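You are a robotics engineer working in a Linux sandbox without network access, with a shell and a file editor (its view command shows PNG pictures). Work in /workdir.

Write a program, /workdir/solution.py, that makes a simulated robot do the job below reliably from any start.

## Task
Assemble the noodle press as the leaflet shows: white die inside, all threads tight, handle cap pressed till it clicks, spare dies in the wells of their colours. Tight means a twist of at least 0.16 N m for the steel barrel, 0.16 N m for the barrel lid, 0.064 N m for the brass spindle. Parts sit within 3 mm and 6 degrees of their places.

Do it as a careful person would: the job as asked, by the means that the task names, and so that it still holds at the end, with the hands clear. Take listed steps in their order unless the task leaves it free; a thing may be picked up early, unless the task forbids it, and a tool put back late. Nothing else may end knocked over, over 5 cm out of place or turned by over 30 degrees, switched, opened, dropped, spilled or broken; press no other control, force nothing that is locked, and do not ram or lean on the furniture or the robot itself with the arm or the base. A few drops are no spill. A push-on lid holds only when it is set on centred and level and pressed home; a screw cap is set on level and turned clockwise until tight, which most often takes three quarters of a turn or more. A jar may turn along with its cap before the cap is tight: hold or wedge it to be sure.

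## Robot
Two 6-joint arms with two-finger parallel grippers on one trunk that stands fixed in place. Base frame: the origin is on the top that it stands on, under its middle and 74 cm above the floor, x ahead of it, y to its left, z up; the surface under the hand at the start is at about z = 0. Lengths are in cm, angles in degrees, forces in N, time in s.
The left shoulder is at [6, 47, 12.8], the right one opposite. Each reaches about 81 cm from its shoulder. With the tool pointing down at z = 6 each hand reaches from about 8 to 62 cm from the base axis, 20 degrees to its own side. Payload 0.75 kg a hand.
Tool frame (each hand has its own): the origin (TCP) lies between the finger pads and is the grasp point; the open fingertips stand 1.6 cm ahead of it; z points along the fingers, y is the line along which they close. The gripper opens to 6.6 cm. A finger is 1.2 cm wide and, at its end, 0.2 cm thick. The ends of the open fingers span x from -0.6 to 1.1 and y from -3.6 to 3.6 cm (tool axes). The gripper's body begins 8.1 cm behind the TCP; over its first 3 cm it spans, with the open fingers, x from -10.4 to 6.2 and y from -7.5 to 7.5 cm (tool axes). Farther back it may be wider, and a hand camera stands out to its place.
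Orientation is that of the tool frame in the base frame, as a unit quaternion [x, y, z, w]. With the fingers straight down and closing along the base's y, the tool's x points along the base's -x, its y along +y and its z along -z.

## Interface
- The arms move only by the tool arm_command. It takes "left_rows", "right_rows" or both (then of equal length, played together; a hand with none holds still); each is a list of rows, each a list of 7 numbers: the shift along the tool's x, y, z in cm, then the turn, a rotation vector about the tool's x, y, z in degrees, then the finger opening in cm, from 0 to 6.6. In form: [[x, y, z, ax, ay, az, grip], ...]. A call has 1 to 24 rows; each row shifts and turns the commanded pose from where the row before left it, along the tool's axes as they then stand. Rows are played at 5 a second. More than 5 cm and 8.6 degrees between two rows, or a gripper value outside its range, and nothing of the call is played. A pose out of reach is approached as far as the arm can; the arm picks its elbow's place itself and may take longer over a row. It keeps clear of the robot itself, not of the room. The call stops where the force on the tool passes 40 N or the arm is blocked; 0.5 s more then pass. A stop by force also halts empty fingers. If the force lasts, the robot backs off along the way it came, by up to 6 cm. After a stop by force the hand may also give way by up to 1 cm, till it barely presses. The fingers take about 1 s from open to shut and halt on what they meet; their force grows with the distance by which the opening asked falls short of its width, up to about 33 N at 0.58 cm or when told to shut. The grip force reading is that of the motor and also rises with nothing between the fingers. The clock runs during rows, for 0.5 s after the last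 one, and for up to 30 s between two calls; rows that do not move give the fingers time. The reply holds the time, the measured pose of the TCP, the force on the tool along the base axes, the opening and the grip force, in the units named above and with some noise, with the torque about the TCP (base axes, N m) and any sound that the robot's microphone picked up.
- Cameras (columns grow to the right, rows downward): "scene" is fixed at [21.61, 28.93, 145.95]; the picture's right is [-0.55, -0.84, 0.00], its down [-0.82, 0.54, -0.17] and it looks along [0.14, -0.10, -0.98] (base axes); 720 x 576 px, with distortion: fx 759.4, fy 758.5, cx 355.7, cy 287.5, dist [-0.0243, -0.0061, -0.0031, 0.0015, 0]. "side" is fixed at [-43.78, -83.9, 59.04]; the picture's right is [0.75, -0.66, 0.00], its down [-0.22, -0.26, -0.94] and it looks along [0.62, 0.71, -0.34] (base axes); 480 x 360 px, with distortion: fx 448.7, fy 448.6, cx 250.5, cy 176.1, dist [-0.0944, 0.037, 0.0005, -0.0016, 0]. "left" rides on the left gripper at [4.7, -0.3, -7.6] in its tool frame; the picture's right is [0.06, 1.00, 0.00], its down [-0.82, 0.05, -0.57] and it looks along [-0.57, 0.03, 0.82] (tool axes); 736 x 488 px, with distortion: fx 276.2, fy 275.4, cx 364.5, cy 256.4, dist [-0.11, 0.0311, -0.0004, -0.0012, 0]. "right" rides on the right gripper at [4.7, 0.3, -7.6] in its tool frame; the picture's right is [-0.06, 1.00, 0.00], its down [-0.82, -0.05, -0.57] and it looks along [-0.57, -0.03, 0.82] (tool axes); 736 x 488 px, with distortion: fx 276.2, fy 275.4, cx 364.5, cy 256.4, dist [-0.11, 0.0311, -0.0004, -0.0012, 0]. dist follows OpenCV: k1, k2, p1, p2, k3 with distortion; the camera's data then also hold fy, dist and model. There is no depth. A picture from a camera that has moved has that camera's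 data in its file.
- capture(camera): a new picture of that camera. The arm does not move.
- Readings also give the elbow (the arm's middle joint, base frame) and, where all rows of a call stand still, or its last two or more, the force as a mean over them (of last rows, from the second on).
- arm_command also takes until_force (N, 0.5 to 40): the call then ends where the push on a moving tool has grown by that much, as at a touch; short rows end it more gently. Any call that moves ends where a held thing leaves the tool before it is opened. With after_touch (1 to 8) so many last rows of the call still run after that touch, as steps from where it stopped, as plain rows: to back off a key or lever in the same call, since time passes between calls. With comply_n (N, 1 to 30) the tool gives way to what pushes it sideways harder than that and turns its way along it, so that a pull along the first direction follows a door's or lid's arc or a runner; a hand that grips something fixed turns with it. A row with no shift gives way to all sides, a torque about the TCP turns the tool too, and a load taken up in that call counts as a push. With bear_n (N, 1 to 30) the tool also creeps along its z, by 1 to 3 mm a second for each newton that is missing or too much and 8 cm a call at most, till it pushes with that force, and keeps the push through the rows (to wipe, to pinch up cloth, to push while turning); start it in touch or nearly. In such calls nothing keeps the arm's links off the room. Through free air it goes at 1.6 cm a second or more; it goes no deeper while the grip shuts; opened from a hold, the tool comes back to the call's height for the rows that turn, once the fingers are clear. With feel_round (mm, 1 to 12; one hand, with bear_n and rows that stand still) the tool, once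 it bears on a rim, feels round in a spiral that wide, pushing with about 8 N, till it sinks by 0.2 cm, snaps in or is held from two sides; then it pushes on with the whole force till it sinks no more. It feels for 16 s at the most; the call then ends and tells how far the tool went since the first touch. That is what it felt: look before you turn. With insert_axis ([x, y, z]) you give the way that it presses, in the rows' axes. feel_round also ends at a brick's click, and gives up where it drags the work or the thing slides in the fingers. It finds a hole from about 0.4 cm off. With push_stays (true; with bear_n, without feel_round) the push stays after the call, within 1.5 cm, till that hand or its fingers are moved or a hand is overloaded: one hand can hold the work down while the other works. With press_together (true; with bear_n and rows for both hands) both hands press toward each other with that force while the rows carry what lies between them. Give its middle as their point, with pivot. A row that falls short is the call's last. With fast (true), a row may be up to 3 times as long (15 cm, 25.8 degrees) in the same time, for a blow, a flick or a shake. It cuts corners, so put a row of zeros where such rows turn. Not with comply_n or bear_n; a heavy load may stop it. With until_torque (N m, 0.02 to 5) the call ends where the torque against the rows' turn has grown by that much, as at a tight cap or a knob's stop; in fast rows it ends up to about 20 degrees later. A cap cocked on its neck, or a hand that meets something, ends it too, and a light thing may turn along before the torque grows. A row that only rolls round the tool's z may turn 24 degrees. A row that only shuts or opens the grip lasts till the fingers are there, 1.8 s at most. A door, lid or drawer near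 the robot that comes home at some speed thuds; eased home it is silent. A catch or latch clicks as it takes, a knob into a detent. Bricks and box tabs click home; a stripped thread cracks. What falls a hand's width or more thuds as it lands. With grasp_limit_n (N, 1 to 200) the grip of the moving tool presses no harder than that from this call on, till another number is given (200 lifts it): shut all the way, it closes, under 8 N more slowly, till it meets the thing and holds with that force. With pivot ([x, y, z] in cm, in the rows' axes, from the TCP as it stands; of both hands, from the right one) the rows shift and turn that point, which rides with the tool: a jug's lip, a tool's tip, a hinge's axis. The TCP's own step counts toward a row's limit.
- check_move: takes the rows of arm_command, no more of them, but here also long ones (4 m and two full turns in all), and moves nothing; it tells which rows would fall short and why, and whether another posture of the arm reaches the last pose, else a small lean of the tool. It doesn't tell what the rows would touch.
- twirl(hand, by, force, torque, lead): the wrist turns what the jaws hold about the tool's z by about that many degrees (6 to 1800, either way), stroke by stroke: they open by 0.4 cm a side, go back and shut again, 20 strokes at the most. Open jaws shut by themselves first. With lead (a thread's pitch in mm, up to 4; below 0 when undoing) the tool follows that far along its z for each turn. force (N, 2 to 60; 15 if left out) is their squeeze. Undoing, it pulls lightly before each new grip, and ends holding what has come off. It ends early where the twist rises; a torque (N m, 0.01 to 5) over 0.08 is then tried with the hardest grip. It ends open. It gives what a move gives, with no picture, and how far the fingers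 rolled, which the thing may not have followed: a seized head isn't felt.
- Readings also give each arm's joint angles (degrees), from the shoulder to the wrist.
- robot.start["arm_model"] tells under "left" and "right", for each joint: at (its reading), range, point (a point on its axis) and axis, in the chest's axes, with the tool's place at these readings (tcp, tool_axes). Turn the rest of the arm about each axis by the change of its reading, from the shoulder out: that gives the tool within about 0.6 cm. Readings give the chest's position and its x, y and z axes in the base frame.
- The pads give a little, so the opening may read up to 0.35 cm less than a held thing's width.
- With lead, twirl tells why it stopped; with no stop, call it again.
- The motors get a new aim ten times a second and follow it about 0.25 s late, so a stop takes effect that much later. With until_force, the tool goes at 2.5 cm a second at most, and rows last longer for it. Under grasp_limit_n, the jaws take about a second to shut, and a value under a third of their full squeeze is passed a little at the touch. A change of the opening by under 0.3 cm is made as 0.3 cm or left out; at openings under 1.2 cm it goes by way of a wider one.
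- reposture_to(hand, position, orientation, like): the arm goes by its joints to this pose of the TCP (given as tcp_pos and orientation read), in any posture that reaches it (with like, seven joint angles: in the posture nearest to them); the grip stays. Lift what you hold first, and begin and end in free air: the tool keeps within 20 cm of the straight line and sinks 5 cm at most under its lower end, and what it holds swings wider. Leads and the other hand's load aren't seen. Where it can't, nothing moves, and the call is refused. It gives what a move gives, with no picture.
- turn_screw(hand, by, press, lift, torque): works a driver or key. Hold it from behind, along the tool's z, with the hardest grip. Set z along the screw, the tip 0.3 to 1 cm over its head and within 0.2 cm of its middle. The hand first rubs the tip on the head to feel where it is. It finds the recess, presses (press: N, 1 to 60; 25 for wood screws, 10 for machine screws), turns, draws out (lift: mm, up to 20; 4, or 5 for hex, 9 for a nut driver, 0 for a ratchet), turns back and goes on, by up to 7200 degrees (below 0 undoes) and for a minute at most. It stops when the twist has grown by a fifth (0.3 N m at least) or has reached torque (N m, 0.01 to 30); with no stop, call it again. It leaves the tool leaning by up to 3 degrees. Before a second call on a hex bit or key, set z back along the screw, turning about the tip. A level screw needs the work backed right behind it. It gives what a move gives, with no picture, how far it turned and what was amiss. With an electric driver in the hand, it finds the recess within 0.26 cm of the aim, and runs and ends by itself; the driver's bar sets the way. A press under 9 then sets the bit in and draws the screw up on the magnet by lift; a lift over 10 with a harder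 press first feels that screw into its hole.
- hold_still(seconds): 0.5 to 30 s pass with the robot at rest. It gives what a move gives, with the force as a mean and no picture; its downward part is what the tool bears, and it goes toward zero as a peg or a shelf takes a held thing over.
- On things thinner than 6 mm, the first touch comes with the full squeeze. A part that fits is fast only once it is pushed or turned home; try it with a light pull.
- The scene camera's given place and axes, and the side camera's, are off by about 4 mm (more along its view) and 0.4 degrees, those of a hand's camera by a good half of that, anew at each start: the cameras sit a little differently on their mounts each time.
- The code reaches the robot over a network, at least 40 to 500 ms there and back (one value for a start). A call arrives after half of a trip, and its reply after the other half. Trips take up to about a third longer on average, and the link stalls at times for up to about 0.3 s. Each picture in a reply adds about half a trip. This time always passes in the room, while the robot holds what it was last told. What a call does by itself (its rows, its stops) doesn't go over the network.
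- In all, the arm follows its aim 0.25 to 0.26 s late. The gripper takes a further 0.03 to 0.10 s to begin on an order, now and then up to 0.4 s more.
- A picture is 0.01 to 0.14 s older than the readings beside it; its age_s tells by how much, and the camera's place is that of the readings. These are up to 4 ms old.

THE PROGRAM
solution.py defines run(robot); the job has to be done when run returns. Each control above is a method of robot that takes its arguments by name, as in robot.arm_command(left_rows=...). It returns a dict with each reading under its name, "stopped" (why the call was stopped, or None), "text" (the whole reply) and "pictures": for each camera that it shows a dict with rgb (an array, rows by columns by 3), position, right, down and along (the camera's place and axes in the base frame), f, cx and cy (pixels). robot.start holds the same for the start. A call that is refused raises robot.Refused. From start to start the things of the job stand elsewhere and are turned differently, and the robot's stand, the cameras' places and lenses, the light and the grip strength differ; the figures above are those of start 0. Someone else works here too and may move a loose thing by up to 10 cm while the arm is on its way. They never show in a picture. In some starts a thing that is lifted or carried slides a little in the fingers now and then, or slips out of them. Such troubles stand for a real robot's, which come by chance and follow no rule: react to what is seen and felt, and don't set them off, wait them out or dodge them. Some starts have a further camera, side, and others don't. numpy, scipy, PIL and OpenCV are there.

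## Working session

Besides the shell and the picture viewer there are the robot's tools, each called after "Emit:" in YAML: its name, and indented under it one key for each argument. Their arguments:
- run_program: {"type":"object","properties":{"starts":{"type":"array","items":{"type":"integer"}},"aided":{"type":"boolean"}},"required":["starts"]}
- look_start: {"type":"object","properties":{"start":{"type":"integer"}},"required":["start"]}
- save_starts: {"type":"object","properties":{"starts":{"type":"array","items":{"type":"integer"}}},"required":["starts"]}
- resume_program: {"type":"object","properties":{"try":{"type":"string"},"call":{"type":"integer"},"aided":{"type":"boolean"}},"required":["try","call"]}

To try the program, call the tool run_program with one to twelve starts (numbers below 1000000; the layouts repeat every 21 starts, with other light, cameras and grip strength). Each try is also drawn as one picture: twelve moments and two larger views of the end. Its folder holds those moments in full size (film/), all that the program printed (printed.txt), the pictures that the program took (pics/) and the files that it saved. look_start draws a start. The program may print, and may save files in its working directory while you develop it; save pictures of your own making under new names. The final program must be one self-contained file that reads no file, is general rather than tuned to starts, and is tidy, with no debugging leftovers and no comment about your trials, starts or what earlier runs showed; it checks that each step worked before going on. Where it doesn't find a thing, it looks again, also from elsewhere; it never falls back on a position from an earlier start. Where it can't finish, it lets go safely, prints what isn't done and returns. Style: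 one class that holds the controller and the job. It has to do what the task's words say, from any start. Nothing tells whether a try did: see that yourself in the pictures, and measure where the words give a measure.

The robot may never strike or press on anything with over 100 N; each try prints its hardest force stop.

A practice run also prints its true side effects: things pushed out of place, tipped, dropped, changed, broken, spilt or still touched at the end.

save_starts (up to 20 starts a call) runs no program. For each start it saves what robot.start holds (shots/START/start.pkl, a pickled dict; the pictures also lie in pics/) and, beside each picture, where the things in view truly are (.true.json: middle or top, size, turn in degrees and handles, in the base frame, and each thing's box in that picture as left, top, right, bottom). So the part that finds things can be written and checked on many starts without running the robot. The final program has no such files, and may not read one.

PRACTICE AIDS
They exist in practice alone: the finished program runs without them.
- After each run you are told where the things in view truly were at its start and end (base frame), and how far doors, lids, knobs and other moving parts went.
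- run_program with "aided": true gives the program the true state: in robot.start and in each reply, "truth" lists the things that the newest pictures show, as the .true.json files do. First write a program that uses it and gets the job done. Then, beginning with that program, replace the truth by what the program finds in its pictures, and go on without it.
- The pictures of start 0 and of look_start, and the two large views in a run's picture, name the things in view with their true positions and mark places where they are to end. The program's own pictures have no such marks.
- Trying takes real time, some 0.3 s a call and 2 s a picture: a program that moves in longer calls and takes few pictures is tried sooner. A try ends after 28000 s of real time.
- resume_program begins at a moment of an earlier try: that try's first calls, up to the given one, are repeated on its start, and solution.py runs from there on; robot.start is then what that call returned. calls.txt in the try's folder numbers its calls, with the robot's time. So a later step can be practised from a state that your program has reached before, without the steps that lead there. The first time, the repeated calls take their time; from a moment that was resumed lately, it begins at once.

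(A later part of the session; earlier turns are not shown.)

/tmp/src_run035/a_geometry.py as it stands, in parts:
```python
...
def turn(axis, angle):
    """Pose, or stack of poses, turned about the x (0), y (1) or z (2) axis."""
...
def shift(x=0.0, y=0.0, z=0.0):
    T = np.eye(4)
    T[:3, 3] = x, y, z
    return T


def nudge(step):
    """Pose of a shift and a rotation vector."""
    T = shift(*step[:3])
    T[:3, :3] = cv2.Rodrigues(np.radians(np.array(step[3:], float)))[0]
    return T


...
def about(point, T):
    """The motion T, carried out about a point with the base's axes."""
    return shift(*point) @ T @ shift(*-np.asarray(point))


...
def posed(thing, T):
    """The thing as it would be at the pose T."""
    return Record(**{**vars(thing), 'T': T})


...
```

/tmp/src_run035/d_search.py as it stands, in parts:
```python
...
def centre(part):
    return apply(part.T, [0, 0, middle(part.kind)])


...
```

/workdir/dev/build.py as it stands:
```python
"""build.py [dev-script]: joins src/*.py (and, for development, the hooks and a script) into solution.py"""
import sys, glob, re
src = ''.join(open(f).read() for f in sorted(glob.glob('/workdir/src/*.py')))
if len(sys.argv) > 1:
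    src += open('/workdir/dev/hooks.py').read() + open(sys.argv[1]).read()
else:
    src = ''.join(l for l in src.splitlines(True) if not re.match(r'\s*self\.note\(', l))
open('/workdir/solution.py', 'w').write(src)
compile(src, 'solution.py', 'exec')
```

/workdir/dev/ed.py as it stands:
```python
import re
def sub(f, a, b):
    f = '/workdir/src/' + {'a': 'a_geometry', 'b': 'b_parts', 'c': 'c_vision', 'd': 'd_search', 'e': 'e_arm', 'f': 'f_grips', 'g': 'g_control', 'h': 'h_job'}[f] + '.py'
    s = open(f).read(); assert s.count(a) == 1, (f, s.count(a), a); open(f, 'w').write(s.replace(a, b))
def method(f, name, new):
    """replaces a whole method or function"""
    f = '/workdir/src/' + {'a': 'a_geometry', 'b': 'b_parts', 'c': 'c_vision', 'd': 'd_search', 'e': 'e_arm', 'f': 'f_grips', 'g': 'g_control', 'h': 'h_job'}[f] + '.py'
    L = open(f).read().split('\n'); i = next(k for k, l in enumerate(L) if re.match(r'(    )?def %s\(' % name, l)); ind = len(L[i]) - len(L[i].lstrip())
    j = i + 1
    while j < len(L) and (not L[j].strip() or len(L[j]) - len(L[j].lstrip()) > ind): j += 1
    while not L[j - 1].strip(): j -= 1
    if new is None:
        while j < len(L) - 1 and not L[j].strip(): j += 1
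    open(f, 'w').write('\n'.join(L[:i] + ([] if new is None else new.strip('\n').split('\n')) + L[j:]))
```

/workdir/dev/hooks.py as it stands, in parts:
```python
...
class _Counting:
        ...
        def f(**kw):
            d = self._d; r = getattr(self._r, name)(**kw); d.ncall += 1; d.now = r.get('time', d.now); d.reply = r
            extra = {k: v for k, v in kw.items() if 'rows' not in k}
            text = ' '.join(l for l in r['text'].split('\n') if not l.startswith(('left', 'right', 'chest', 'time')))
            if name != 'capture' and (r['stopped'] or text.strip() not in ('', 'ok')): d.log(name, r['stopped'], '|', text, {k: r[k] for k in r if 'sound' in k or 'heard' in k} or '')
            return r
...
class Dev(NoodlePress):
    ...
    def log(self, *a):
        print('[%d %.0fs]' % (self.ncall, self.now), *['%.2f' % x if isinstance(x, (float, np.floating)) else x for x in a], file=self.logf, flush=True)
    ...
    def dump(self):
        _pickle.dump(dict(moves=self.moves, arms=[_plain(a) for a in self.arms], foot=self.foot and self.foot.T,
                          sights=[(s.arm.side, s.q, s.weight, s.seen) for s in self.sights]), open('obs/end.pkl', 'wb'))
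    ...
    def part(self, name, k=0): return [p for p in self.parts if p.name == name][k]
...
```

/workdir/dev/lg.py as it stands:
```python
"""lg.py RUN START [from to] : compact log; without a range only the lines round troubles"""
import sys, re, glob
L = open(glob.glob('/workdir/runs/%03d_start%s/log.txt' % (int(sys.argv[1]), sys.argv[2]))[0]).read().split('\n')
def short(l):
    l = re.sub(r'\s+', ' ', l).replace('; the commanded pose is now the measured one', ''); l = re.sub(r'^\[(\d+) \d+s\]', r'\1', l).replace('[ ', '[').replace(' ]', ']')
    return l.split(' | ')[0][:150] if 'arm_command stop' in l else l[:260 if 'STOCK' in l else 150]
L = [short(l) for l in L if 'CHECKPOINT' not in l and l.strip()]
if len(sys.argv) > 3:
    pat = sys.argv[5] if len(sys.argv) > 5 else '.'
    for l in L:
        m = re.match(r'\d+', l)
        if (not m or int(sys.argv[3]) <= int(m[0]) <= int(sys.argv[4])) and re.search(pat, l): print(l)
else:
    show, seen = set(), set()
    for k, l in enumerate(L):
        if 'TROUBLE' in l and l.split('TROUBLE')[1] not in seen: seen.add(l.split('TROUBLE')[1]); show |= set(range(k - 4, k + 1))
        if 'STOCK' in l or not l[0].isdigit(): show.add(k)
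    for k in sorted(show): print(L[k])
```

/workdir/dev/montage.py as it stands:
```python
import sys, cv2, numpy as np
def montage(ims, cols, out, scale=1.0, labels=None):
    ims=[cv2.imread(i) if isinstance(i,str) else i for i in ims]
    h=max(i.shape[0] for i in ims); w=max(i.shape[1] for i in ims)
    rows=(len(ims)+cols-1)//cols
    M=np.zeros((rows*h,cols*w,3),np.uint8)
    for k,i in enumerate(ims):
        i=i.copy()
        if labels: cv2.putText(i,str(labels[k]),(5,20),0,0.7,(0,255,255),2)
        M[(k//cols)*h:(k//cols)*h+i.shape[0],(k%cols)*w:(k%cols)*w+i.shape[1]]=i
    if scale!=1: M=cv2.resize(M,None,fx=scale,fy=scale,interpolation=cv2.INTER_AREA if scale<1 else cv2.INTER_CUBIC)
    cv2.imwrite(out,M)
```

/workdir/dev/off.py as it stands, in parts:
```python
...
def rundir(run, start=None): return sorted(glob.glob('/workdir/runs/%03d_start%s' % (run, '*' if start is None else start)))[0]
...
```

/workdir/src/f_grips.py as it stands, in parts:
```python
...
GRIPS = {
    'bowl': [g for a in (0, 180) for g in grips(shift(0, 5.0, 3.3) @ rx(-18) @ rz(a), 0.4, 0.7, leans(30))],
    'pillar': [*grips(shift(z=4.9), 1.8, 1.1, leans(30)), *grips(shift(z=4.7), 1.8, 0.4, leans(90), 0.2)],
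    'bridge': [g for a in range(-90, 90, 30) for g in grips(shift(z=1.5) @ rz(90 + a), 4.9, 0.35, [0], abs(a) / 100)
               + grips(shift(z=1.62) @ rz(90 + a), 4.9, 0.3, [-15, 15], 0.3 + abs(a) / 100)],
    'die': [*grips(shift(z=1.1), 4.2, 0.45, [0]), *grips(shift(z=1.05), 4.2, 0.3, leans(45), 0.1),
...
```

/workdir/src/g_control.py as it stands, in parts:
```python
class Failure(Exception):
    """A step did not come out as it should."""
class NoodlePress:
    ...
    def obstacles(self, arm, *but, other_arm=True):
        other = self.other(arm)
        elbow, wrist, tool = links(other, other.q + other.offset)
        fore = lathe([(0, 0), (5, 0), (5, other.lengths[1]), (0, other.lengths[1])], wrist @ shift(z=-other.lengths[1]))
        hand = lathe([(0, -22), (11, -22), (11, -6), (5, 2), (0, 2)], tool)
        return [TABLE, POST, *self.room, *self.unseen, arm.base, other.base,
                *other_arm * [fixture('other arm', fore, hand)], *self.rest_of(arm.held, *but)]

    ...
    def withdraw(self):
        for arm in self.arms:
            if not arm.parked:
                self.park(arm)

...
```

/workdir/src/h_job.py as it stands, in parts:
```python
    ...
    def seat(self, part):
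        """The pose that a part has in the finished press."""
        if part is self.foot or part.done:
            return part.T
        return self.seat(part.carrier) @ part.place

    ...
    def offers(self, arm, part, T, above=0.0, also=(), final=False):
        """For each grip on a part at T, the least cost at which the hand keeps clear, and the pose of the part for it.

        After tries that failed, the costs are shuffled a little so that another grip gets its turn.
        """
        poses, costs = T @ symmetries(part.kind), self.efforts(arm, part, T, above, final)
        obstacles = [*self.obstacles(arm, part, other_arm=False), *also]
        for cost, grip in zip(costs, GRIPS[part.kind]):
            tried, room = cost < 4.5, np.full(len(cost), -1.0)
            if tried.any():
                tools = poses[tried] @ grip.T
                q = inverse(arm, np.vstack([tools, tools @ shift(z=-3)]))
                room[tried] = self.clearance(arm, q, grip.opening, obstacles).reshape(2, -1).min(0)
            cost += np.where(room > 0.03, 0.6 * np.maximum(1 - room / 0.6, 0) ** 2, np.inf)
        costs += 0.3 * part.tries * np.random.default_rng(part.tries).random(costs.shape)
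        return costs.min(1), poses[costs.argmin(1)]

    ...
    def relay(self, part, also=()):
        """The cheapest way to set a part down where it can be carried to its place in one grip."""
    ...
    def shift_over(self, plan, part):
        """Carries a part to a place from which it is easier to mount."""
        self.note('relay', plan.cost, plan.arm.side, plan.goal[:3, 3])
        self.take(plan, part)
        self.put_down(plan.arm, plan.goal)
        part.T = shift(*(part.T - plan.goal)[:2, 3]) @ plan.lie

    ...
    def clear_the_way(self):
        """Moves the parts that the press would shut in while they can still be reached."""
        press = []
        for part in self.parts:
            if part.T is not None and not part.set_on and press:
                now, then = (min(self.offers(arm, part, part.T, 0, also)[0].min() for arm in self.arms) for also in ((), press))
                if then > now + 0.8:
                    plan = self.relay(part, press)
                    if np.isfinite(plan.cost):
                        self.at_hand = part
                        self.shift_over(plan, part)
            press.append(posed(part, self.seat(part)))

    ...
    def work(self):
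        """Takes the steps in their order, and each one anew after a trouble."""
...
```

```bash
cd /workdir/dev && cat > /tmp/e6.py <<'EOF'
from ed import *
sub('h', """        After tries that failed, the costs are shuffled a little so that another grip gets its turn.
""", """        After tries that failed, the costs are shuffled a little so that another grip gets its turn,
        and the fingers may brush what the part lies on.
""")
sub('h', """        obstacles = [*self.obstacles(arm, part, other_arm=False), *also]
        for cost, grip in zip(costs, GRIPS[part.kind]):""", """        obstacles, least = [*self.obstacles(arm, part, other_arm=False), *also], 0.03 - 0.04 * part.tries * (not final)
        for cost, grip in zip(costs, GRIPS[part.kind]):""")
sub('h', "np.where(room > 0.03, 0.6", "np.where(room > least, 0.6")
sub('h', """                if then > now + 0.8:
                    plan = self.relay(part, press)
                    if np.isfinite(plan.cost):
                        self.at_hand = part
                        self.shift_over(plan, part)
""", """                if then >= now + 0.8:
                    self.at_hand, plan = part, self.relay(part, press)
                    if np.isfinite(plan.cost):
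                        self.shift_over(plan, part)
                    elif np.isinf(then) and part.tries < 6:
                        raise Failure('there is no way to move the %s aside' % part.name)
""")
EOF
PYTHONPATH=.:$PYTHONPATH python3 /tmp/e6.py; cat > /tmp/scan3.py <<'EOF'
from off import *
rng=np.random.default_rng(0)
for run,s in ((35,21000),(30,42),(35,21003),(30,45),(35,21008),(30,50),(32,10130)):
    rd=rundir(run,s); ck=min(int(f.split('ck_')[1][:-4]) for f in glob.glob(rd+'/ck_[0-9]*.pkl'))
    d=Dev(None,'%s/ck_%d.pkl'%(rd,ck),log=False); p=d.part('spindle'); T=p.T; res=[]
    for tries in (0,2,4):
        p.tries=tries; ok=[]
        for k in range(10):
            c=centre(posed(p,T)); p.T=shift(*rng.normal(0,0.1,3))@about(c,nudge(np.r_[0,0,0,rng.normal(0,1.5,3)]))@T
            ok.append(int(np.isfinite(d.offers(d.left,p,p.T)[0]).sum()))
        res.append(ok)
    p.T,p.tries=T,0; press=[posed(q,d.seat(q)) for q in d.parts[:8]]; plan=d.relay(p,press)
    print(s,res,'relay %.1f'%plan.cost,np.isfinite(plan.cost) and [k for k,g in enumerate(GRIPS['spindle']) if g is plan.grip],flush=True)
EOF
PYTHONPATH=.:$PYTHONPATH timeout 560 python3 /tmp/scan3.py;  for s in "35 21008" "30 50" "32 10130" "29 8"; do python3 lg.py $s 80 160 'take spindle|grip spindle|TROUBLE|relay' | tr '\n' ';' | sed 's/\[[^]]*\]//g' | cut -c1-330; echo; done
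```

```text
21000 [[1, 5, 4, 2, 3, 1, 4, 3, 3, 3], [7, 10, 10, 8, 4, 1, 3, 7, 1, 7], [10, 8, 6, 5, 3, 7, 8, 9, 8, 4]] relay 3.9 [42]
42 [[1, 6, 3, 3, 1, 1, 3, 1, 0, 4], [6, 5, 4, 5, 5, 5, 3, 3, 1, 2], [11, 4, 4, 7, 4, 6, 10, 5, 4, 4]] relay 3.9 [42]
21003 [[2, 1, 1, 2, 2, 1, 2, 1, 2, 1], [4, 4, 3, 3, 1, 3, 2, 3, 1, 3], [3, 4, 3, 5, 4, 3, 1, 4, 4, 2]] relay 3.9 [45]
45 [[3, 2, 1, 1, 3, 3, 1, 2, 1, 2], [4, 1, 2, 4, 3, 4, 5, 1, 1, 3], [5, 3, 3, 2, 5, 3, 3, 4, 3, 4]] relay 4.0 [45]
21008 [[3, 7, 1, 0, 1, 5, 2, 6, 2, 2], [1, 4, 7, 2, 3, 6, 6, 2, 3, 3], [6, 6, 6, 5, 6, 6, 6, 6, 6, 6]] relay 4.2 [36]
50 [[6, 2, 2, 2, 2, 3, 2, 6, 4, 2], [7, 4, 6, 8, 5, 3, 4, 2, 6, 6], [6, 7, 5, 6, 7, 5, 7, 8, 6, 7]] relay 4.1 [36]
10130 [[1, 1, 6, 2, 1, 5, 2, 6, 1, 2], [2, 6, 7, 2, 6, 7, 7, 2, 6, 7], [7, 7, 6, 4, 5, 6, 7, 6, 6, 7]] relay 4.2 [36]
106 relay 1.17 left ;

108 relay 4.12 left ;111 take spindle left lean 45.02 0.65 126 ;114 grip spindle -0.21 ;115 TROUBLE the left arm was stopped in row 4 (left hand): the held thing left the tool;124 relay 4.23 left ;127 take spindle left lean 45.01 0.60 120 ;132 grip spindle -0.10 ;150 relay 1.19 left ;

120 relay 1.22 left ;

110 relay 1.20 left ;
```

```bash
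cd /workdir/dev && cat > x14.py <<'EOF'
class Short(Dev):
    def mount(self, part):
        spindle = self.at_hand = self.part('spindle')
        if centre(spindle)[0] > 50:
            plan = self.relay(spindle)
            if not np.isfinite(plan.cost): raise Failure('no relay')
            self.shift_over(plan, spindle)
        raise KeyboardInterrupt
def run(robot):
    d = Short(robot); d.tag = 'job'
    try: d.work()
    except KeyboardInterrupt: d.withdraw()
    except Exception: d.log(_tb.format_exc()); print('CRASH')
    finally:
        d.dump(); print('real %.0f robot %.0f calls %d' % (_time.time() - d.t0, d.now, d.ncall))
EOF
cd .. && python3 dev/build.py dev/x14.py
```

```text
(no output)
```

Emit:
run_program:
  starts: [21000,63,84,105,66,87,50,71,92]

```text
start 21000: the program ran to its end; ended at 307 s after 116 calls; force stops 0; side effects: none; picture: runs/036_start21000/film.png
truly, at the start (base frame, cm): noodle bowl middle [41.9, 27.8, 3.3], turned 162.0 degrees; steel pillar middle [33.2, 44.9, 4.7], turned 77.0 degrees; steel pillar middle [32.5, 50.2, 3.5], turned 60.0 degrees; press bridge middle [40.4, 47.0, 2.0], turned -100.0 degrees; white noodle die middle [14.3, 25.5, 0.8], turned -96.0 degrees; red noodle die middle [29.1, -27.7, 2.0], turned -178.0 degrees; green noodle die middle [25.7, 11.8, 2.0], turned 112.0 degrees; yellow noodle die middle [39.5, -24.6, 2.0], turned -168.0 degrees; orange piston middle [15.6, 32.0, 2.5], turned 9.0 degrees; cross handle middle [53.0, -17.9, 1.4], turned -34.0 degrees; steel barrel middle [27.7, 26.4, 4.1], turned -93.0 degrees; barrel lid middle [22.6, 0.7, 2.4], turned -26.0 degrees; brass spindle middle [53.0, 8.9, 1.4], turned -8.0 degrees; handle cap middle [30.3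, -12.1, 2.0], turned 123.0 degrees; press foot middle [39.1, 8.8, 2.6], turned -90.0 degrees; pastry board middle [34.5, 8.8, 1.7], turned -90.0 degrees
truly, at the end (base frame, cm): noodle bowl middle [41.9, 27.8, 3.3], turned 162.0 degrees; steel pillar middle [33.2, 44.9, 4.7], turned 77.0 degrees; steel pillar middle [32.5, 50.2, 3.5], turned 60.0 degrees; press bridge middle [40.4, 47.0, 2.0], turned -100.0 degrees; white noodle die middle [14.3, 25.5, 0.8], turned -96.0 degrees; red noodle die middle [29.1, -27.7, 2.0], turned -178.0 degrees; green noodle die middle [25.7, 11.8, 2.0], turned 112.0 degrees; yellow noodle die middle [39.5, -24.6, 2.0], turned -168.0 degrees; orange piston middle [15.6, 32.0, 2.5], turned 9.0 degrees; cross handle middle [53.0, -17.9, 1.4], turned -34.0 degrees; steel barrel middle [27.7, 26.4, 4.1], turned -93.0 degrees; barrel lid middle [22.6, 0.7, 2.4], turned -26.0 degrees; brass spindle middle [20.3, 17.8, 2.5], turned 151.0 degrees; handle cap middle [30.3, -12.1, 2.0], turned 123.0 degrees; yellow t-shirt middle [31.6, -41.2, 1.2], its own corners (two of the hem, then the upper outer ends) [[19.1, -34.1, 0.2], [20.4, -33.8, 1.2], [29.2, -42.2, 1.6], [29.7, -43.8, 0.5]], the middle of its top edge [21.8, -48.3, 0.9], 25% lying open; noodle press leaflet middle [61.9, 38.8, 13.3], turned -90.0 degrees
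real 480 robot 307 calls 116

start 63: the program ran to its end; ended at 271 s after 106 calls; force stops 0; side effects: none; picture: runs/036_start63/film.png
truly, at the start (base frame, cm): noodle bowl middle [41.9, 27.8, 3.3], turned 162.0 degrees; steel pillar middle [33.2, 44.9, 4.7], turned 77.0 degrees; steel pillar middle [32.5, 50.2, 3.5], turned 60.0 degrees; press bridge middle [40.4, 47.0, 2.0], turned -100.0 degrees; white noodle die middle [14.3, 25.5, 0.8], turned -96.0 degrees; red noodle die middle [29.1, -27.7, 2.0], turned -178.0 degrees; green noodle die middle [25.7, 11.8, 2.0], turned 112.0 degrees; yellow noodle die middle [39.5, -24.6, 2.0], turned -168.0 degrees; orange piston middle [15.6, 32.0, 2.5], turned 9.0 degrees; cross handle middle [53.0, -17.9, 1.4], turned -34.0 degrees; steel barrel middle [27.7, 26.4, 4.1], turned -93.0 degrees; barrel lid middle [22.6, 0.7, 2.4], turned -26.0 degrees; brass spindle middle [53.0, 9.0, 1.4], turned -8.0 degrees; handle cap middle [30.3, -12.1, 2.0], turned 123.0 degrees; pastry board middle [34.5, 8.8, 1.7], turned -90.0 degrees; press foot middle [39.1, 8.8, 2.6], turned -90.0 degrees
truly, at the end (base frame, cm): noodle bowl middle [41.9, 27.8, 3.3], turned 162.0 degrees; steel pillar middle [33.2, 44.9, 4.7], turned 77.0 degrees; press bridge middle [40.4, 47.0, 2.0], turned -100.0 degrees; white noodle die middle [14.3, 25.5, 0.8], turned -96.0 degrees; red noodle die middle [29.1, -27.7, 2.0], turned -178.0 degrees; green noodle die middle [25.7, 11.8, 2.0], turned 112.0 degrees; yellow noodle die middle [39.5, -24.6, 2.0], turned -168.0 degrees; orange piston middle [15.6, 32.0, 2.5], turned 9.0 degrees; cross handle middle [53.0, -17.9, 1.4], turned -34.0 degrees; steel barrel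 middle [27.7, 26.4, 4.1], turned -93.0 degrees; barrel lid middle [22.6, 0.7, 2.4], turned -26.0 degrees; brass spindle middle [19.8, 18.2, 2.5], turned 148.0 degrees; handle cap middle [30.3, -12.1, 2.0], turned 123.0 degrees; yellow t-shirt middle [31.6, -41.1, 1.2], its own corners (two of the hem, then the upper outer ends) [[19.1, -34.1, 0.2], [20.4, -33.7, 1.2], [29.2, -42.2, 1.6], [29.7, -43.8, 0.5]], the middle of its top edge [21.9, -48.3, 0.9], 25% lying open; noodle press leaflet middle [61.9, 38.8, 13.3], turned -90.0 degrees; pastry board middle [34.5, 8.8, 1.7], turned -90.0 degrees
real 477 robot 271 calls 106

start 84: the program ran to its end; ended at 268 s after 103 calls; force stops 0; side effects: none; picture: runs/036_start84/film.png
truly, at the start (base frame, cm): noodle bowl middle [41.9, 27.8, 3.3], turned 162.0 degrees; steel pillar middle [33.2, 44.9, 4.7], turned 77.0 degrees; steel pillar middle [32.5, 50.2, 3.5], turned 60.0 degrees; press bridge middle [40.4, 47.0, 2.0], turned -100.0 degrees; white noodle die middle [14.3, 25.5, 0.8], turned -96.0 degrees; red noodle die middle [29.1, -27.7, 2.0], turned -178.0 degrees; green noodle die middle [25.7, 11.8, 2.0], turned 112.0 degrees; yellow noodle die middle [39.5, -24.6, 2.0], turned -168.0 degrees; orange piston middle [15.6, 32.0, 2.5], turned 9.0 degrees; cross handle middle [53.0, -17.9, 1.4], turned -34.0 degrees; steel barrel middle [27.7, 26.4, 4.1], turned -93.0 degrees; barrel lid middle [22.6, 0.7, 2.4], turned -26.0 degrees; brass spindle middle [53.0, 8.9, 1.4], turned -8.0 degrees; handle cap middle [30.3, -12.1, 2.0], turned 123.0 degrees; press foot middle [39.1, 8.8, 2.6], turned -90.0 degrees; pastry board middle [34.5, 8.8, 1.7], turned -90.0 degrees
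truly, at the end (base frame, cm): noodle bowl middle [41.9, 27.8, 3.3], turned 162.0 degrees; steel pillar middle [33.2, 44.9, 4.7], turned 77.0 degrees; steel pillar middle [32.5, 50.2, 3.5], turned 60.0 degrees; press bridge middle [40.4, 47.0, 2.0], turned -100.0 degrees; white noodle die middle [14.3, 25.5, 0.8], turned -96.0 degrees; red noodle die middle [29.1, -27.7, 2.0], turned -178.0 degrees; green noodle die middle [25.7, 11.8, 2.0], turned 112.0 degrees; yellow noodle die middle [39.5, -24.6, 2.0], turned -168.0 degrees; orange piston middle [15.6, 32.0, 2.5], turned 9.0 degrees; cross handle middle [53.0, -17.9, 1.4], turned -34.0 degrees; steel barrel middle [27.7, 26.4, 4.1], turned -93.0 degrees; barrel lid middle [22.6, 0.7, 2.4], turned -26.0 degrees; brass spindle middle [20.5, 18.2, 2.5], turned 128.0 degrees; handle cap middle [30.3, -12.1, 2.0], turned 123.0 degrees; yellow t-shirt middle [31.6, -41.2, 1.2], its own corners (two of the hem, then the upper outer ends) [[19.1, -34.1, 0.2], [20.4, -33.8, 1.2], [29.2, -42.2, 1.6], [29.7, -43.8, 0.5]], the middle of its top edge [21.8, -48.3, 0.9], 25% lying open; noodle press leaflet middle [61.9, 38.8, 13.3], turned -90.0 degrees
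real 472 robot 268 calls 103

start 105: the program ran to its end; ended at 255 s after 103 calls; force stops 0; side effects: none; picture: runs/036_start105/film.png
truly, at the start (base frame, cm): noodle bowl middle [41.9, 27.8, 3.3], turned 162.0 degrees; steel pillar middle [33.2, 44.9, 4.7], turned 77.0 degrees; steel pillar middle [32.5, 50.2, 3.5], turned 60.0 degrees; press bridge middle [40.4, 47.0, 2.0], turned -100.0 degrees; white noodle die middle [14.3, 25.5, 0.8], turned -96.0 degrees; red noodle die middle [29.1, -27.7, 2.0], turned -178.0 degrees; green noodle die middle [25.7, 11.8, 2.0], turned 112.0 degrees; yellow noodle die middle [39.5, -24.6, 2.0], turned -168.0 degrees; orange piston middle [15.6, 32.0, 2.5], turned 9.0 degrees; cross handle middle [53.0, -17.9, 1.4], turned -34.0 degrees; steel barrel middle [27.7, 26.4, 4.1], turned -93.0 degrees; barrel lid middle [22.6, 0.7, 2.4], turned -26.0 degrees; brass spindle middle [53.0, 8.9, 1.4], turned -8.0 degrees; handle cap middle [30.3, -12.1, 2.0], turned 123.0 degrees; yellow t-shirt middle [31.6, -41.2, 1.2], its own corners (two of the hem, then the upper outer ends) [[19.1, -34.1, 0.2], [20.4, -33.8, 1.2], [29.2, -42.2, 1.6], [29.7, -43.8, 0.5]], the middle of its top edge [21.8, -48.3, 0.9], 25% lying open; noodle press leaflet middle [61.9, 38.8, 13.3], turned -90.0 degrees
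truly, at the end (base frame, cm): noodle bowl middle [41.9, 27.8, 3.3], turned 162.0 degrees; steel pillar middle [33.2, 44.9, 4.7], turned 77.0 degrees; steel pillar middle [32.5, 50.2, 3.5], turned 60.0 degrees; press bridge middle [40.4, 47.0, 2.0], turned -100.0 degrees; white noodle die middle [14.3, 25.5, 0.8], turned -96.0 degrees; red noodle die middle [29.1, -27.7, 2.0], turned -178.0 degrees; green noodle die middle [25.7, 11.8, 2.0], turned 112.0 degrees; yellow noodle die middle [39.5, -24.6, 2.0], turned -168.0 degrees; orange piston middle [15.6, 32.0, 2.5], turned 9.0 degrees; cross handle middle [53.0, -18.0, 1.4], turned -34.0 degrees; steel barrel middle [27.7, 26.4, 4.1], turned -93.0 degrees; barrel lid middle [22.6, 0.7, 2.4], turned -26.0 degrees; brass spindle middle [20.2, 17.9, 2.5], turned 151.0 degrees; handle cap middle [30.3, -12.1, 2.0], turned 123.0 degrees; yellow t-shirt middle [31.6, -41.2, 1.2], its own corners (two of the hem, then the upper outer ends) [[19.1, -34.1, 0.2], [20.4, -33.8, 1.2], [29.2, -42.2, 1.6], [29.7, -43.8, 0.5]], the middle of its top edge [21.8, -48.3, 0.9], 25% lying open; noodle press leaflet middle [61.9, 38.8, 13.3], turned -90.0 degrees
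real 446 robot 255 calls 103

start 66: the program ran to its end; ended at 257 s after 102 calls; force stops 0; side effects: none; picture: runs/036_start66/film.png
truly, at the start (base frame, cm): noodle bowl middle [43.5, 28.3, 3.3], turned -90.0 degrees; steel pillar middle [34.5, 22.5, 4.7], turned -13.0 degrees; steel pillar middle [33.7, 35.3, 4.7], turned 35.0 degrees; press bridge middle [42.2, 46.5, 2.0], turned -43.0 degrees; white noodle die middle [24.0, 44.0, 2.0], turned 91.0 degrees; red noodle die middle [30.7, -15.4, 2.0], turned 119.0 degrees; green noodle die middle [28.5, -8.1, 2.0], turned -101.0 degrees; yellow noodle die middle [24.7, 16.4, 2.0], turned 178.0 degrees; orange piston middle [15.1, 33.4, 1.9], turned -128.0 degrees; cross handle middle [46.3, -23.2, 1.8], turned -103.0 degrees; steel barrel middle [15.1, 21.5, 3.6], turned 106.0 degrees; barrel lid middle [45.0, -9.8, 2.4], turned -19.0 degrees; brass spindle middle [53.1, 13.4, 1.4], turned 14.0 degrees; handle cap middle [16.0, -7.1, 0.8], turned 61.0 degrees; noodle press leaflet middle [61.9, 38.8, 13.3], turned -90.0 degrees; pastry board middle [34.5, 8.8, 1.7], turned -90.0 degrees
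truly, at the end (base frame, cm): noodle bowl middle [43.5, 28.3, 3.3], turned -90.0 degrees; steel pillar middle [34.5, 22.5, 4.7], turned -13.0 degrees; steel pillar middle [33.7, 35.3, 4.7], turned 35.0 degrees; press bridge middle [42.2, 46.5, 2.0], turned -43.0 degrees; white noodle die middle [24.0, 44.0, 2.0], turned 91.0 degrees; red noodle die middle [30.7, -15.4, 2.0], turned 119.0 degrees; green noodle die middle [28.5, -8.1, 2.0], turned -101.0 degrees; yellow noodle die middle [24.7, 16.4, 2.0], turned 178.0 degrees; orange piston middle [15.1, 33.4, 1.9], turned -128.0 degrees; cross handle middle [46.3, -23.2, 1.8], turned -103.0 degrees; steel barrel middle [15.1, 21.5, 3.6], turned 106.0 degrees; barrel lid middle [45.0, -9.8, 2.4], turned -19.0 degrees; brass spindle middle [24.4, 34.1, 2.5], turned 147.0 degrees; handle cap middle [16.0, -7.1, 0.8], turned 61.0 degrees; yellow t-shirt middle [31.6, -41.2, 1.2], its own corners (two of the hem, then the upper outer ends) [[19.1, -34.1, 0.2], [20.4, -33.8, 1.2], [29.2, -42.2, 1.6], [29.7, -43.8, 0.5]], the middle of its top edge [21.8, -48.3, 0.9], 25% lying open; noodle press leaflet middle [61.9, 38.8, 13.3], turned -90.0 degrees
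real 473 robot 257 calls 102

start 87: the program ran to its end; ended at 276 s after 109 calls; force stops 0; side effects: none; picture: runs/036_start87/film.png
truly, at the start (base frame, cm): noodle bowl middle [43.5, 28.3, 3.3], turned -90.0 degrees; steel pillar middle [34.5, 22.5, 4.7], turned -13.0 degrees; steel pillar middle [33.7, 35.3, 4.7], turned 35.0 degrees; press bridge middle [42.2, 46.5, 2.0], turned -43.0 degrees; white noodle die middle [24.0, 44.0, 2.0], turned 91.0 degrees; red noodle die middle [30.7, -15.4, 2.0], turned 119.0 degrees; green noodle die middle [28.5, -8.1, 2.0], turned -101.0 degrees; yellow noodle die middle [24.7, 16.4, 2.0], turned 178.0 degrees; orange piston middle [15.1, 33.4, 1.9], turned -128.0 degrees; cross handle middle [46.3, -23.2, 1.8], turned -103.0 degrees; steel barrel middle [15.1, 21.5, 3.6], turned 106.0 degrees; barrel lid middle [45.0, -9.8, 2.4], turned -19.0 degrees; brass spindle middle [53.1, 13.4, 1.4], turned 14.0 degrees; handle cap middle [16.0, -7.1, 0.8], turned 61.0 degrees; press foot middle [39.1, 8.8, 2.6], turned -90.0 degrees; pastry board middle [34.5, 8.8, 1.7], turned -90.0 degrees
truly, at the end (base frame, cm): noodle bowl middle [43.5, 28.3, 3.3], turned -90.0 degrees; steel pillar middle [34.5, 22.5, 4.7], turned -13.0 degrees; steel pillar middle [33.7, 35.3, 4.7], turned 35.0 degrees; press bridge middle [42.2, 46.5, 2.0], turned -43.0 degrees; white noodle die middle [24.0, 44.0, 2.0], turned 91.0 degrees; red noodle die middle [30.7, -15.4, 2.0], turned 119.0 degrees; green noodle die middle [28.5, -8.1, 2.0], turned -101.0 degrees; yellow noodle die middle [24.7, 16.4, 2.0], turned 178.0 degrees; orange piston middle [15.1, 33.4, 1.9], turned -128.0 degrees; cross handle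 middle [46.3, -23.2, 1.8], turned -103.0 degrees; steel barrel middle [15.1, 21.5, 3.6], turned 106.0 degrees; barrel lid middle [45.0, -9.8, 2.4], turned -19.0 degrees; brass spindle middle [23.3, 34.7, 2.5], turned 149.0 degrees; handle cap middle [16.0, -7.1, 0.8], turned 61.0 degrees; yellow t-shirt middle [31.6, -41.1, 1.2], its own corners (two of the hem, then the upper outer ends) [[19.1, -34.1, 0.2], [20.4, -33.7, 1.2], [29.2, -42.2, 1.6], [29.7, -43.8, 0.5]], the middle of its top edge [21.9, -48.3, 0.9], 25% lying open; noodle press leaflet middle [61.9, 38.8, 13.3], turned -90.0 degrees
real 469 robot 276 calls 109

start 50: the program ran to its end; ended at 438 s after 147 calls; force stops 0; side effects: none; picture: runs/036_start50/film.png
truly, at the start (base frame, cm): noodle bowl middle [43.5, 28.3, 3.3], turned -90.0 degrees; steel pillar middle [32.5, 23.0, 4.7], turned -2.0 degrees; steel pillar middle [35.3, 34.7, 4.7], turned 17.0 degrees; press bridge middle [41.1, 44.3, 2.1], turned -178.0 degrees; white noodle die middle [24.7, 44.5, 2.0], turned 13.0 degrees; red noodle die middle [51.0, -21.4, 2.0], turned 164.0 degrees; green noodle die middle [16.7, -6.6, 1.7], turned 73.0 degrees; yellow noodle die middle [26.1, 0.3, 2.0], turned 61.0 degrees; orange piston middle [20.1, 45.4, 3.1], turned 1.0 degrees; cross handle middle [45.8, -29.9, 0.6], turned 175.0 degrees; steel barrel middle [18.1, 30.4, 4.1], turned -90.0 degrees; barrel lid middle [42.0, -8.7, 2.4], turned -145.0 degrees; brass spindle middle [62.7, 5.9, 1.3], turned -9.0 degrees; handle cap middle [50.6, 2.6, 2.0], turned 145.0 degrees; press foot middle [39.1, 8.8, 2.6], turned -90.0 degrees; pastry board middle [34.5, 8.8, 1.7], turned -90.0 degrees
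truly, at the end (base frame, cm): noodle bowl middle [43.5, 28.3, 3.3], turned -90.0 degrees; steel pillar middle [32.5, 23.0, 4.7], turned -2.0 degrees; steel pillar middle [35.3, 34.7, 4.7], turned 17.0 degrees; press bridge middle [41.1, 44.3, 2.1], turned -178.0 degrees; white noodle die middle [24.7, 44.5, 2.0], turned 13.0 degrees; red noodle die middle [51.0, -21.4, 2.0], turned 164.0 degrees; green noodle die middle [16.7, -6.6, 1.7], turned 73.0 degrees; yellow noodle die middle [26.1, 0.3, 2.0], turned 61.0 degrees; orange piston middle [20.1, 45.4, 3.1], turned 1.0 degrees; cross handle middle [45.8, -29.9, 0.6], turned 175.0 degrees; steel barrel middle [18.1, 30.4, 4.1], turned -90.0 degrees; barrel lid middle [42.0, -8.7, 2.4], turned -145.0 degrees; brass spindle middle [23.8, 18.0, 2.5], turned -30.0 degrees; handle cap middle [32.8, -7.3, 2.0], turned 143.0 degrees; yellow t-shirt middle [31.6, -41.2, 1.2], its own corners (two of the hem, then the upper outer ends) [[19.1, -34.1, 0.2], [20.4, -33.8, 1.2], [29.2, -42.2, 1.6], [29.7, -43.8, 0.5]], the middle of its top edge [21.8, -48.3, 0.9], 25% lying open; noodle press leaflet middle [61.9, 38.8, 13.3], turned -90.0 degrees
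real 633 robot 438 calls 147

start 71: the program ran to its end; ended at 9 s after 2 calls; force stops 0; side effects: none; picture: runs/036_start71/film.png
truly, at the start (base frame, cm): noodle bowl middle [43.5, 28.3, 3.3], turned -90.0 degrees; steel pillar middle [32.5, 23.0, 4.7], turned -2.0 degrees; steel pillar middle [35.3, 34.7, 4.7], turned 17.0 degrees; press bridge middle [41.1, 44.3, 2.1], turned -178.0 degrees; white noodle die middle [24.7, 44.5, 2.0], turned 13.0 degrees; red noodle die middle [51.0, -21.4, 2.0], turned 164.0 degrees; green noodle die middle [16.7, -6.6, 1.7], turned 73.0 degrees; yellow noodle die middle [26.1, 0.3, 2.0], turned 61.0 degrees; orange piston middle [20.1, 45.5, 3.1], turned 1.0 degrees; cross handle middle [45.8, -29.9, 0.6], turned 175.0 degrees; steel barrel middle [18.1, 30.4, 4.1], turned -90.0 degrees; barrel lid middle [42.0, -8.7, 2.4], turned -145.0 degrees; brass spindle middle [62.7, 5.9, 1.3], turned -9.0 degrees; handle cap middle [50.6, 2.6, 2.0], turned 145.0 degrees; press foot middle [39.1, 8.8, 2.6], turned -90.0 degrees; pastry board middle [34.5, 8.8, 1.7], turned -90.0 degrees
truly, at the end (base frame, cm): noodle bowl middle [43.5, 28.3, 3.3], turned -90.0 degrees; steel pillar middle [32.5, 23.0, 4.7], turned -2.0 degrees; steel pillar middle [35.3, 34.7, 4.7], turned 17.0 degrees; press bridge middle [41.1, 44.3, 2.1], turned -178.0 degrees; white noodle die middle [24.7, 44.5, 2.0], turned 13.0 degrees; red noodle die middle [51.0, -21.4, 2.0], turned 164.0 degrees; green noodle die middle [16.7, -6.6, 1.7], turned 73.0 degrees; yellow noodle die middle [26.1, 0.3, 2.0], turned 61.0 degrees; orange piston middle [20.1, 45.5, 3.1], turned 1.0 degrees; cross handle middle [45.8,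 -29.9, 0.6], turned 175.0 degrees; steel barrel middle [18.1, 30.4, 4.1], turned -90.0 degrees; barrel lid middle [42.0, -8.7, 2.4], turned -145.0 degrees; brass spindle middle [62.7, 5.9, 1.3], turned -9.0 degrees; handle cap middle [50.6, 2.6, 2.0], turned 145.0 degrees; noodle press leaflet middle [61.9, 38.8, 13.3], turned -90.0 degrees; yellow t-shirt middle [31.6, -41.1, 1.2], its own corners (two of the hem, then the upper outer ends) [[19.1, -34.1, 0.2], [20.4, -33.7, 1.2], [29.2, -42.2, 1.6], [29.7, -43.8, 0.5]], the middle of its top edge [21.9, -48.3, 0.9], 25% lying open
CRASH
real 7 robot 8 calls 2

start 92: the program ran to its end; ended at 403 s after 154 calls; force stops 0; side effects: none; picture: runs/036_start92/film.png
truly, at the start (base frame, cm): noodle bowl middle [43.5, 28.3, 3.3], turned -90.0 degrees; steel pillar middle [32.5, 23.0, 4.7], turned -2.0 degrees; steel pillar middle [35.3, 34.7, 4.7], turned 17.0 degrees; press bridge middle [41.1, 44.3, 2.1], turned -178.0 degrees; white noodle die middle [24.7, 44.5, 2.0], turned 13.0 degrees; red noodle die middle [51.0, -21.4, 2.0], turned 164.0 degrees; green noodle die middle [16.7, -6.6, 1.7], turned 73.0 degrees; yellow noodle die middle [26.1, 0.3, 2.0], turned 61.0 degrees; orange piston middle [20.1, 45.5, 3.1], turned 1.0 degrees; cross handle middle [45.8, -29.9, 0.6], turned 175.0 degrees; steel barrel middle [18.1, 30.4, 4.1], turned -90.0 degrees; barrel lid middle [42.0, -8.7, 2.4], turned -145.0 degrees; brass spindle middle [62.7, 5.9, 1.3], turned -9.0 degrees; handle cap middle [50.6, 2.6, 2.0], turned 145.0 degrees; press foot middle [39.1, 8.8, 2.6], turned -90.0 degrees; pastry board middle [34.5, 8.8, 1.7], turned -90.0 degrees
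truly, at the end (base frame, cm): noodle bowl middle [43.5, 28.3, 3.3], turned -90.0 degrees; steel pillar middle [32.5, 23.0, 4.7], turned -2.0 degrees; steel pillar middle [35.3, 34.7, 4.7], turned 17.0 degrees; press bridge middle [41.1, 44.3, 2.1], turned -178.0 degrees; white noodle die middle [24.7, 44.5, 2.0], turned 13.0 degrees; red noodle die middle [51.0, -21.4, 2.0], turned 164.0 degrees; green noodle die middle [16.7, -6.6, 1.7], turned 73.0 degrees; yellow noodle die middle [26.1, 0.3, 2.0], turned 61.0 degrees; orange piston middle [20.1, 45.4, 3.1], turned 1.0 degrees; cross handle middle [45.8, -29.9, 0.6], turned 175.0 degrees; steel barrel middle [18.1, 30.4, 4.1], turned -90.0 degrees; barrel lid middle [42.0, -8.7, 2.4], turned -145.0 degrees; brass spindle middle [21.4, 17.8, 2.5], turned -30.0 degrees; handle cap middle [32.5, -7.4, 2.0], turned 123.0 degrees; yellow t-shirt middle [31.6, -41.1, 1.2], its own corners (two of the hem, then the upper outer ends) [[19.1, -34.1, 0.2], [20.4, -33.7, 1.2], [29.2, -42.2, 1.6], [29.7, -43.8, 0.5]], the middle of its top edge [21.9, -48.3, 0.9], 25% lying open; noodle press leaflet middle [61.9, 38.8, 13.3], turned -90.0 degrees
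real 619 robot 402 calls 154
```

```bash
cd /workdir/dev
cat ../runs/036_start71/log.txt | cut -c1-300; cat ../runs/036_start71/calls.txt; for s in 21000 63 84 105 66 87 50 92; do python3 lg.py 36 $s 0 300 'grip spindle|TROUBLE' | tr '\n' ';' | cut -c1-200; echo; done
```

```text
[2 8s] arm_command stopped in row 22 (right hand): the arm was blocked; the commanded pose is now the measured one | stops so far: 1 stopped in row 22 (right hand): the arm was blocked; the commanded pose is now the measured one 
[2 8s] Traceback (most recent call last):
  File "solution.py", line 1968, in run
    try: d.work()
         ~~~~~~^^
  File "solution.py", line 1843, in work
    self.get_bearings()
    ~~~~~~~~~~~~~~~~~^^
  File "solution.py", line 1942, in get_bearings
    super().get_bearings(); self.save('%d' % self.ncall)
    ~~~~~~~~~~~~~~~~~~~~^^
  File "solution.py", line 1294, in get_bearings
    self.withdraw()
    ~~~~~~~~~~~~~^^
  File "solution.py", line 1090, in withdraw
    self.park(arm)
    ~~~~~~~~~^^^^^
  File "solution.py", line 1084, in park
    self.travel(arm, shift(*arm.shoulder[:2], 20) @ rz(way) @ shift(23) @ DOWN)
    ~~~~~~~~~~~^^^^^^^^^^^^^^^^^^^^^^^^^^^^^^^^^^^^^^^^^^^^^^^^^^^^^^^^^^^^^^^^
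  File "solution.py", line 1079, in travel
    if not self.reach(arm, goal):
           ~~~~~~~~~~^^^^^^^^^^^
  File "solution.py", line 1075, in reach
    raise Failure('the %s arm was %s' % (arm.side, stop))
<run_path>.Failure: the right arm was stopped in row 22 (right hand): the arm was blocked; the commanded pose is now the measured one

1 3.0 s arm_command
2 8.5 s arm_command
98 grip spindle -0.20 [0.08 0.01 -0.15 -0.18 0.31 0.08];

92 grip spindle -0.20 [-0.01 0.17 -0.21 -0.11 -0. 0.02];

89 grip spindle -0.18 [0.07 -0.01 -0.21 0.19 0. -0.2];

88 grip spindle -0.19 [0.03 0.17 -0.08 -0.23 0.06 0.05];

91 grip spindle -0.19 [-0.09 -0.01 -0.05 -0. 0.07 -0.05];

96 grip spindle -0.17 [0.07 0.02 0. -0.04 0.29 0.02];

119 grip spindle -0.10 [-0.17 -0.07 0.06 0.05 -0.08 0.1];

119 grip spindle -0.14 [-0.13 0.09 -0.05 0.01 0.08 -0.15];
```

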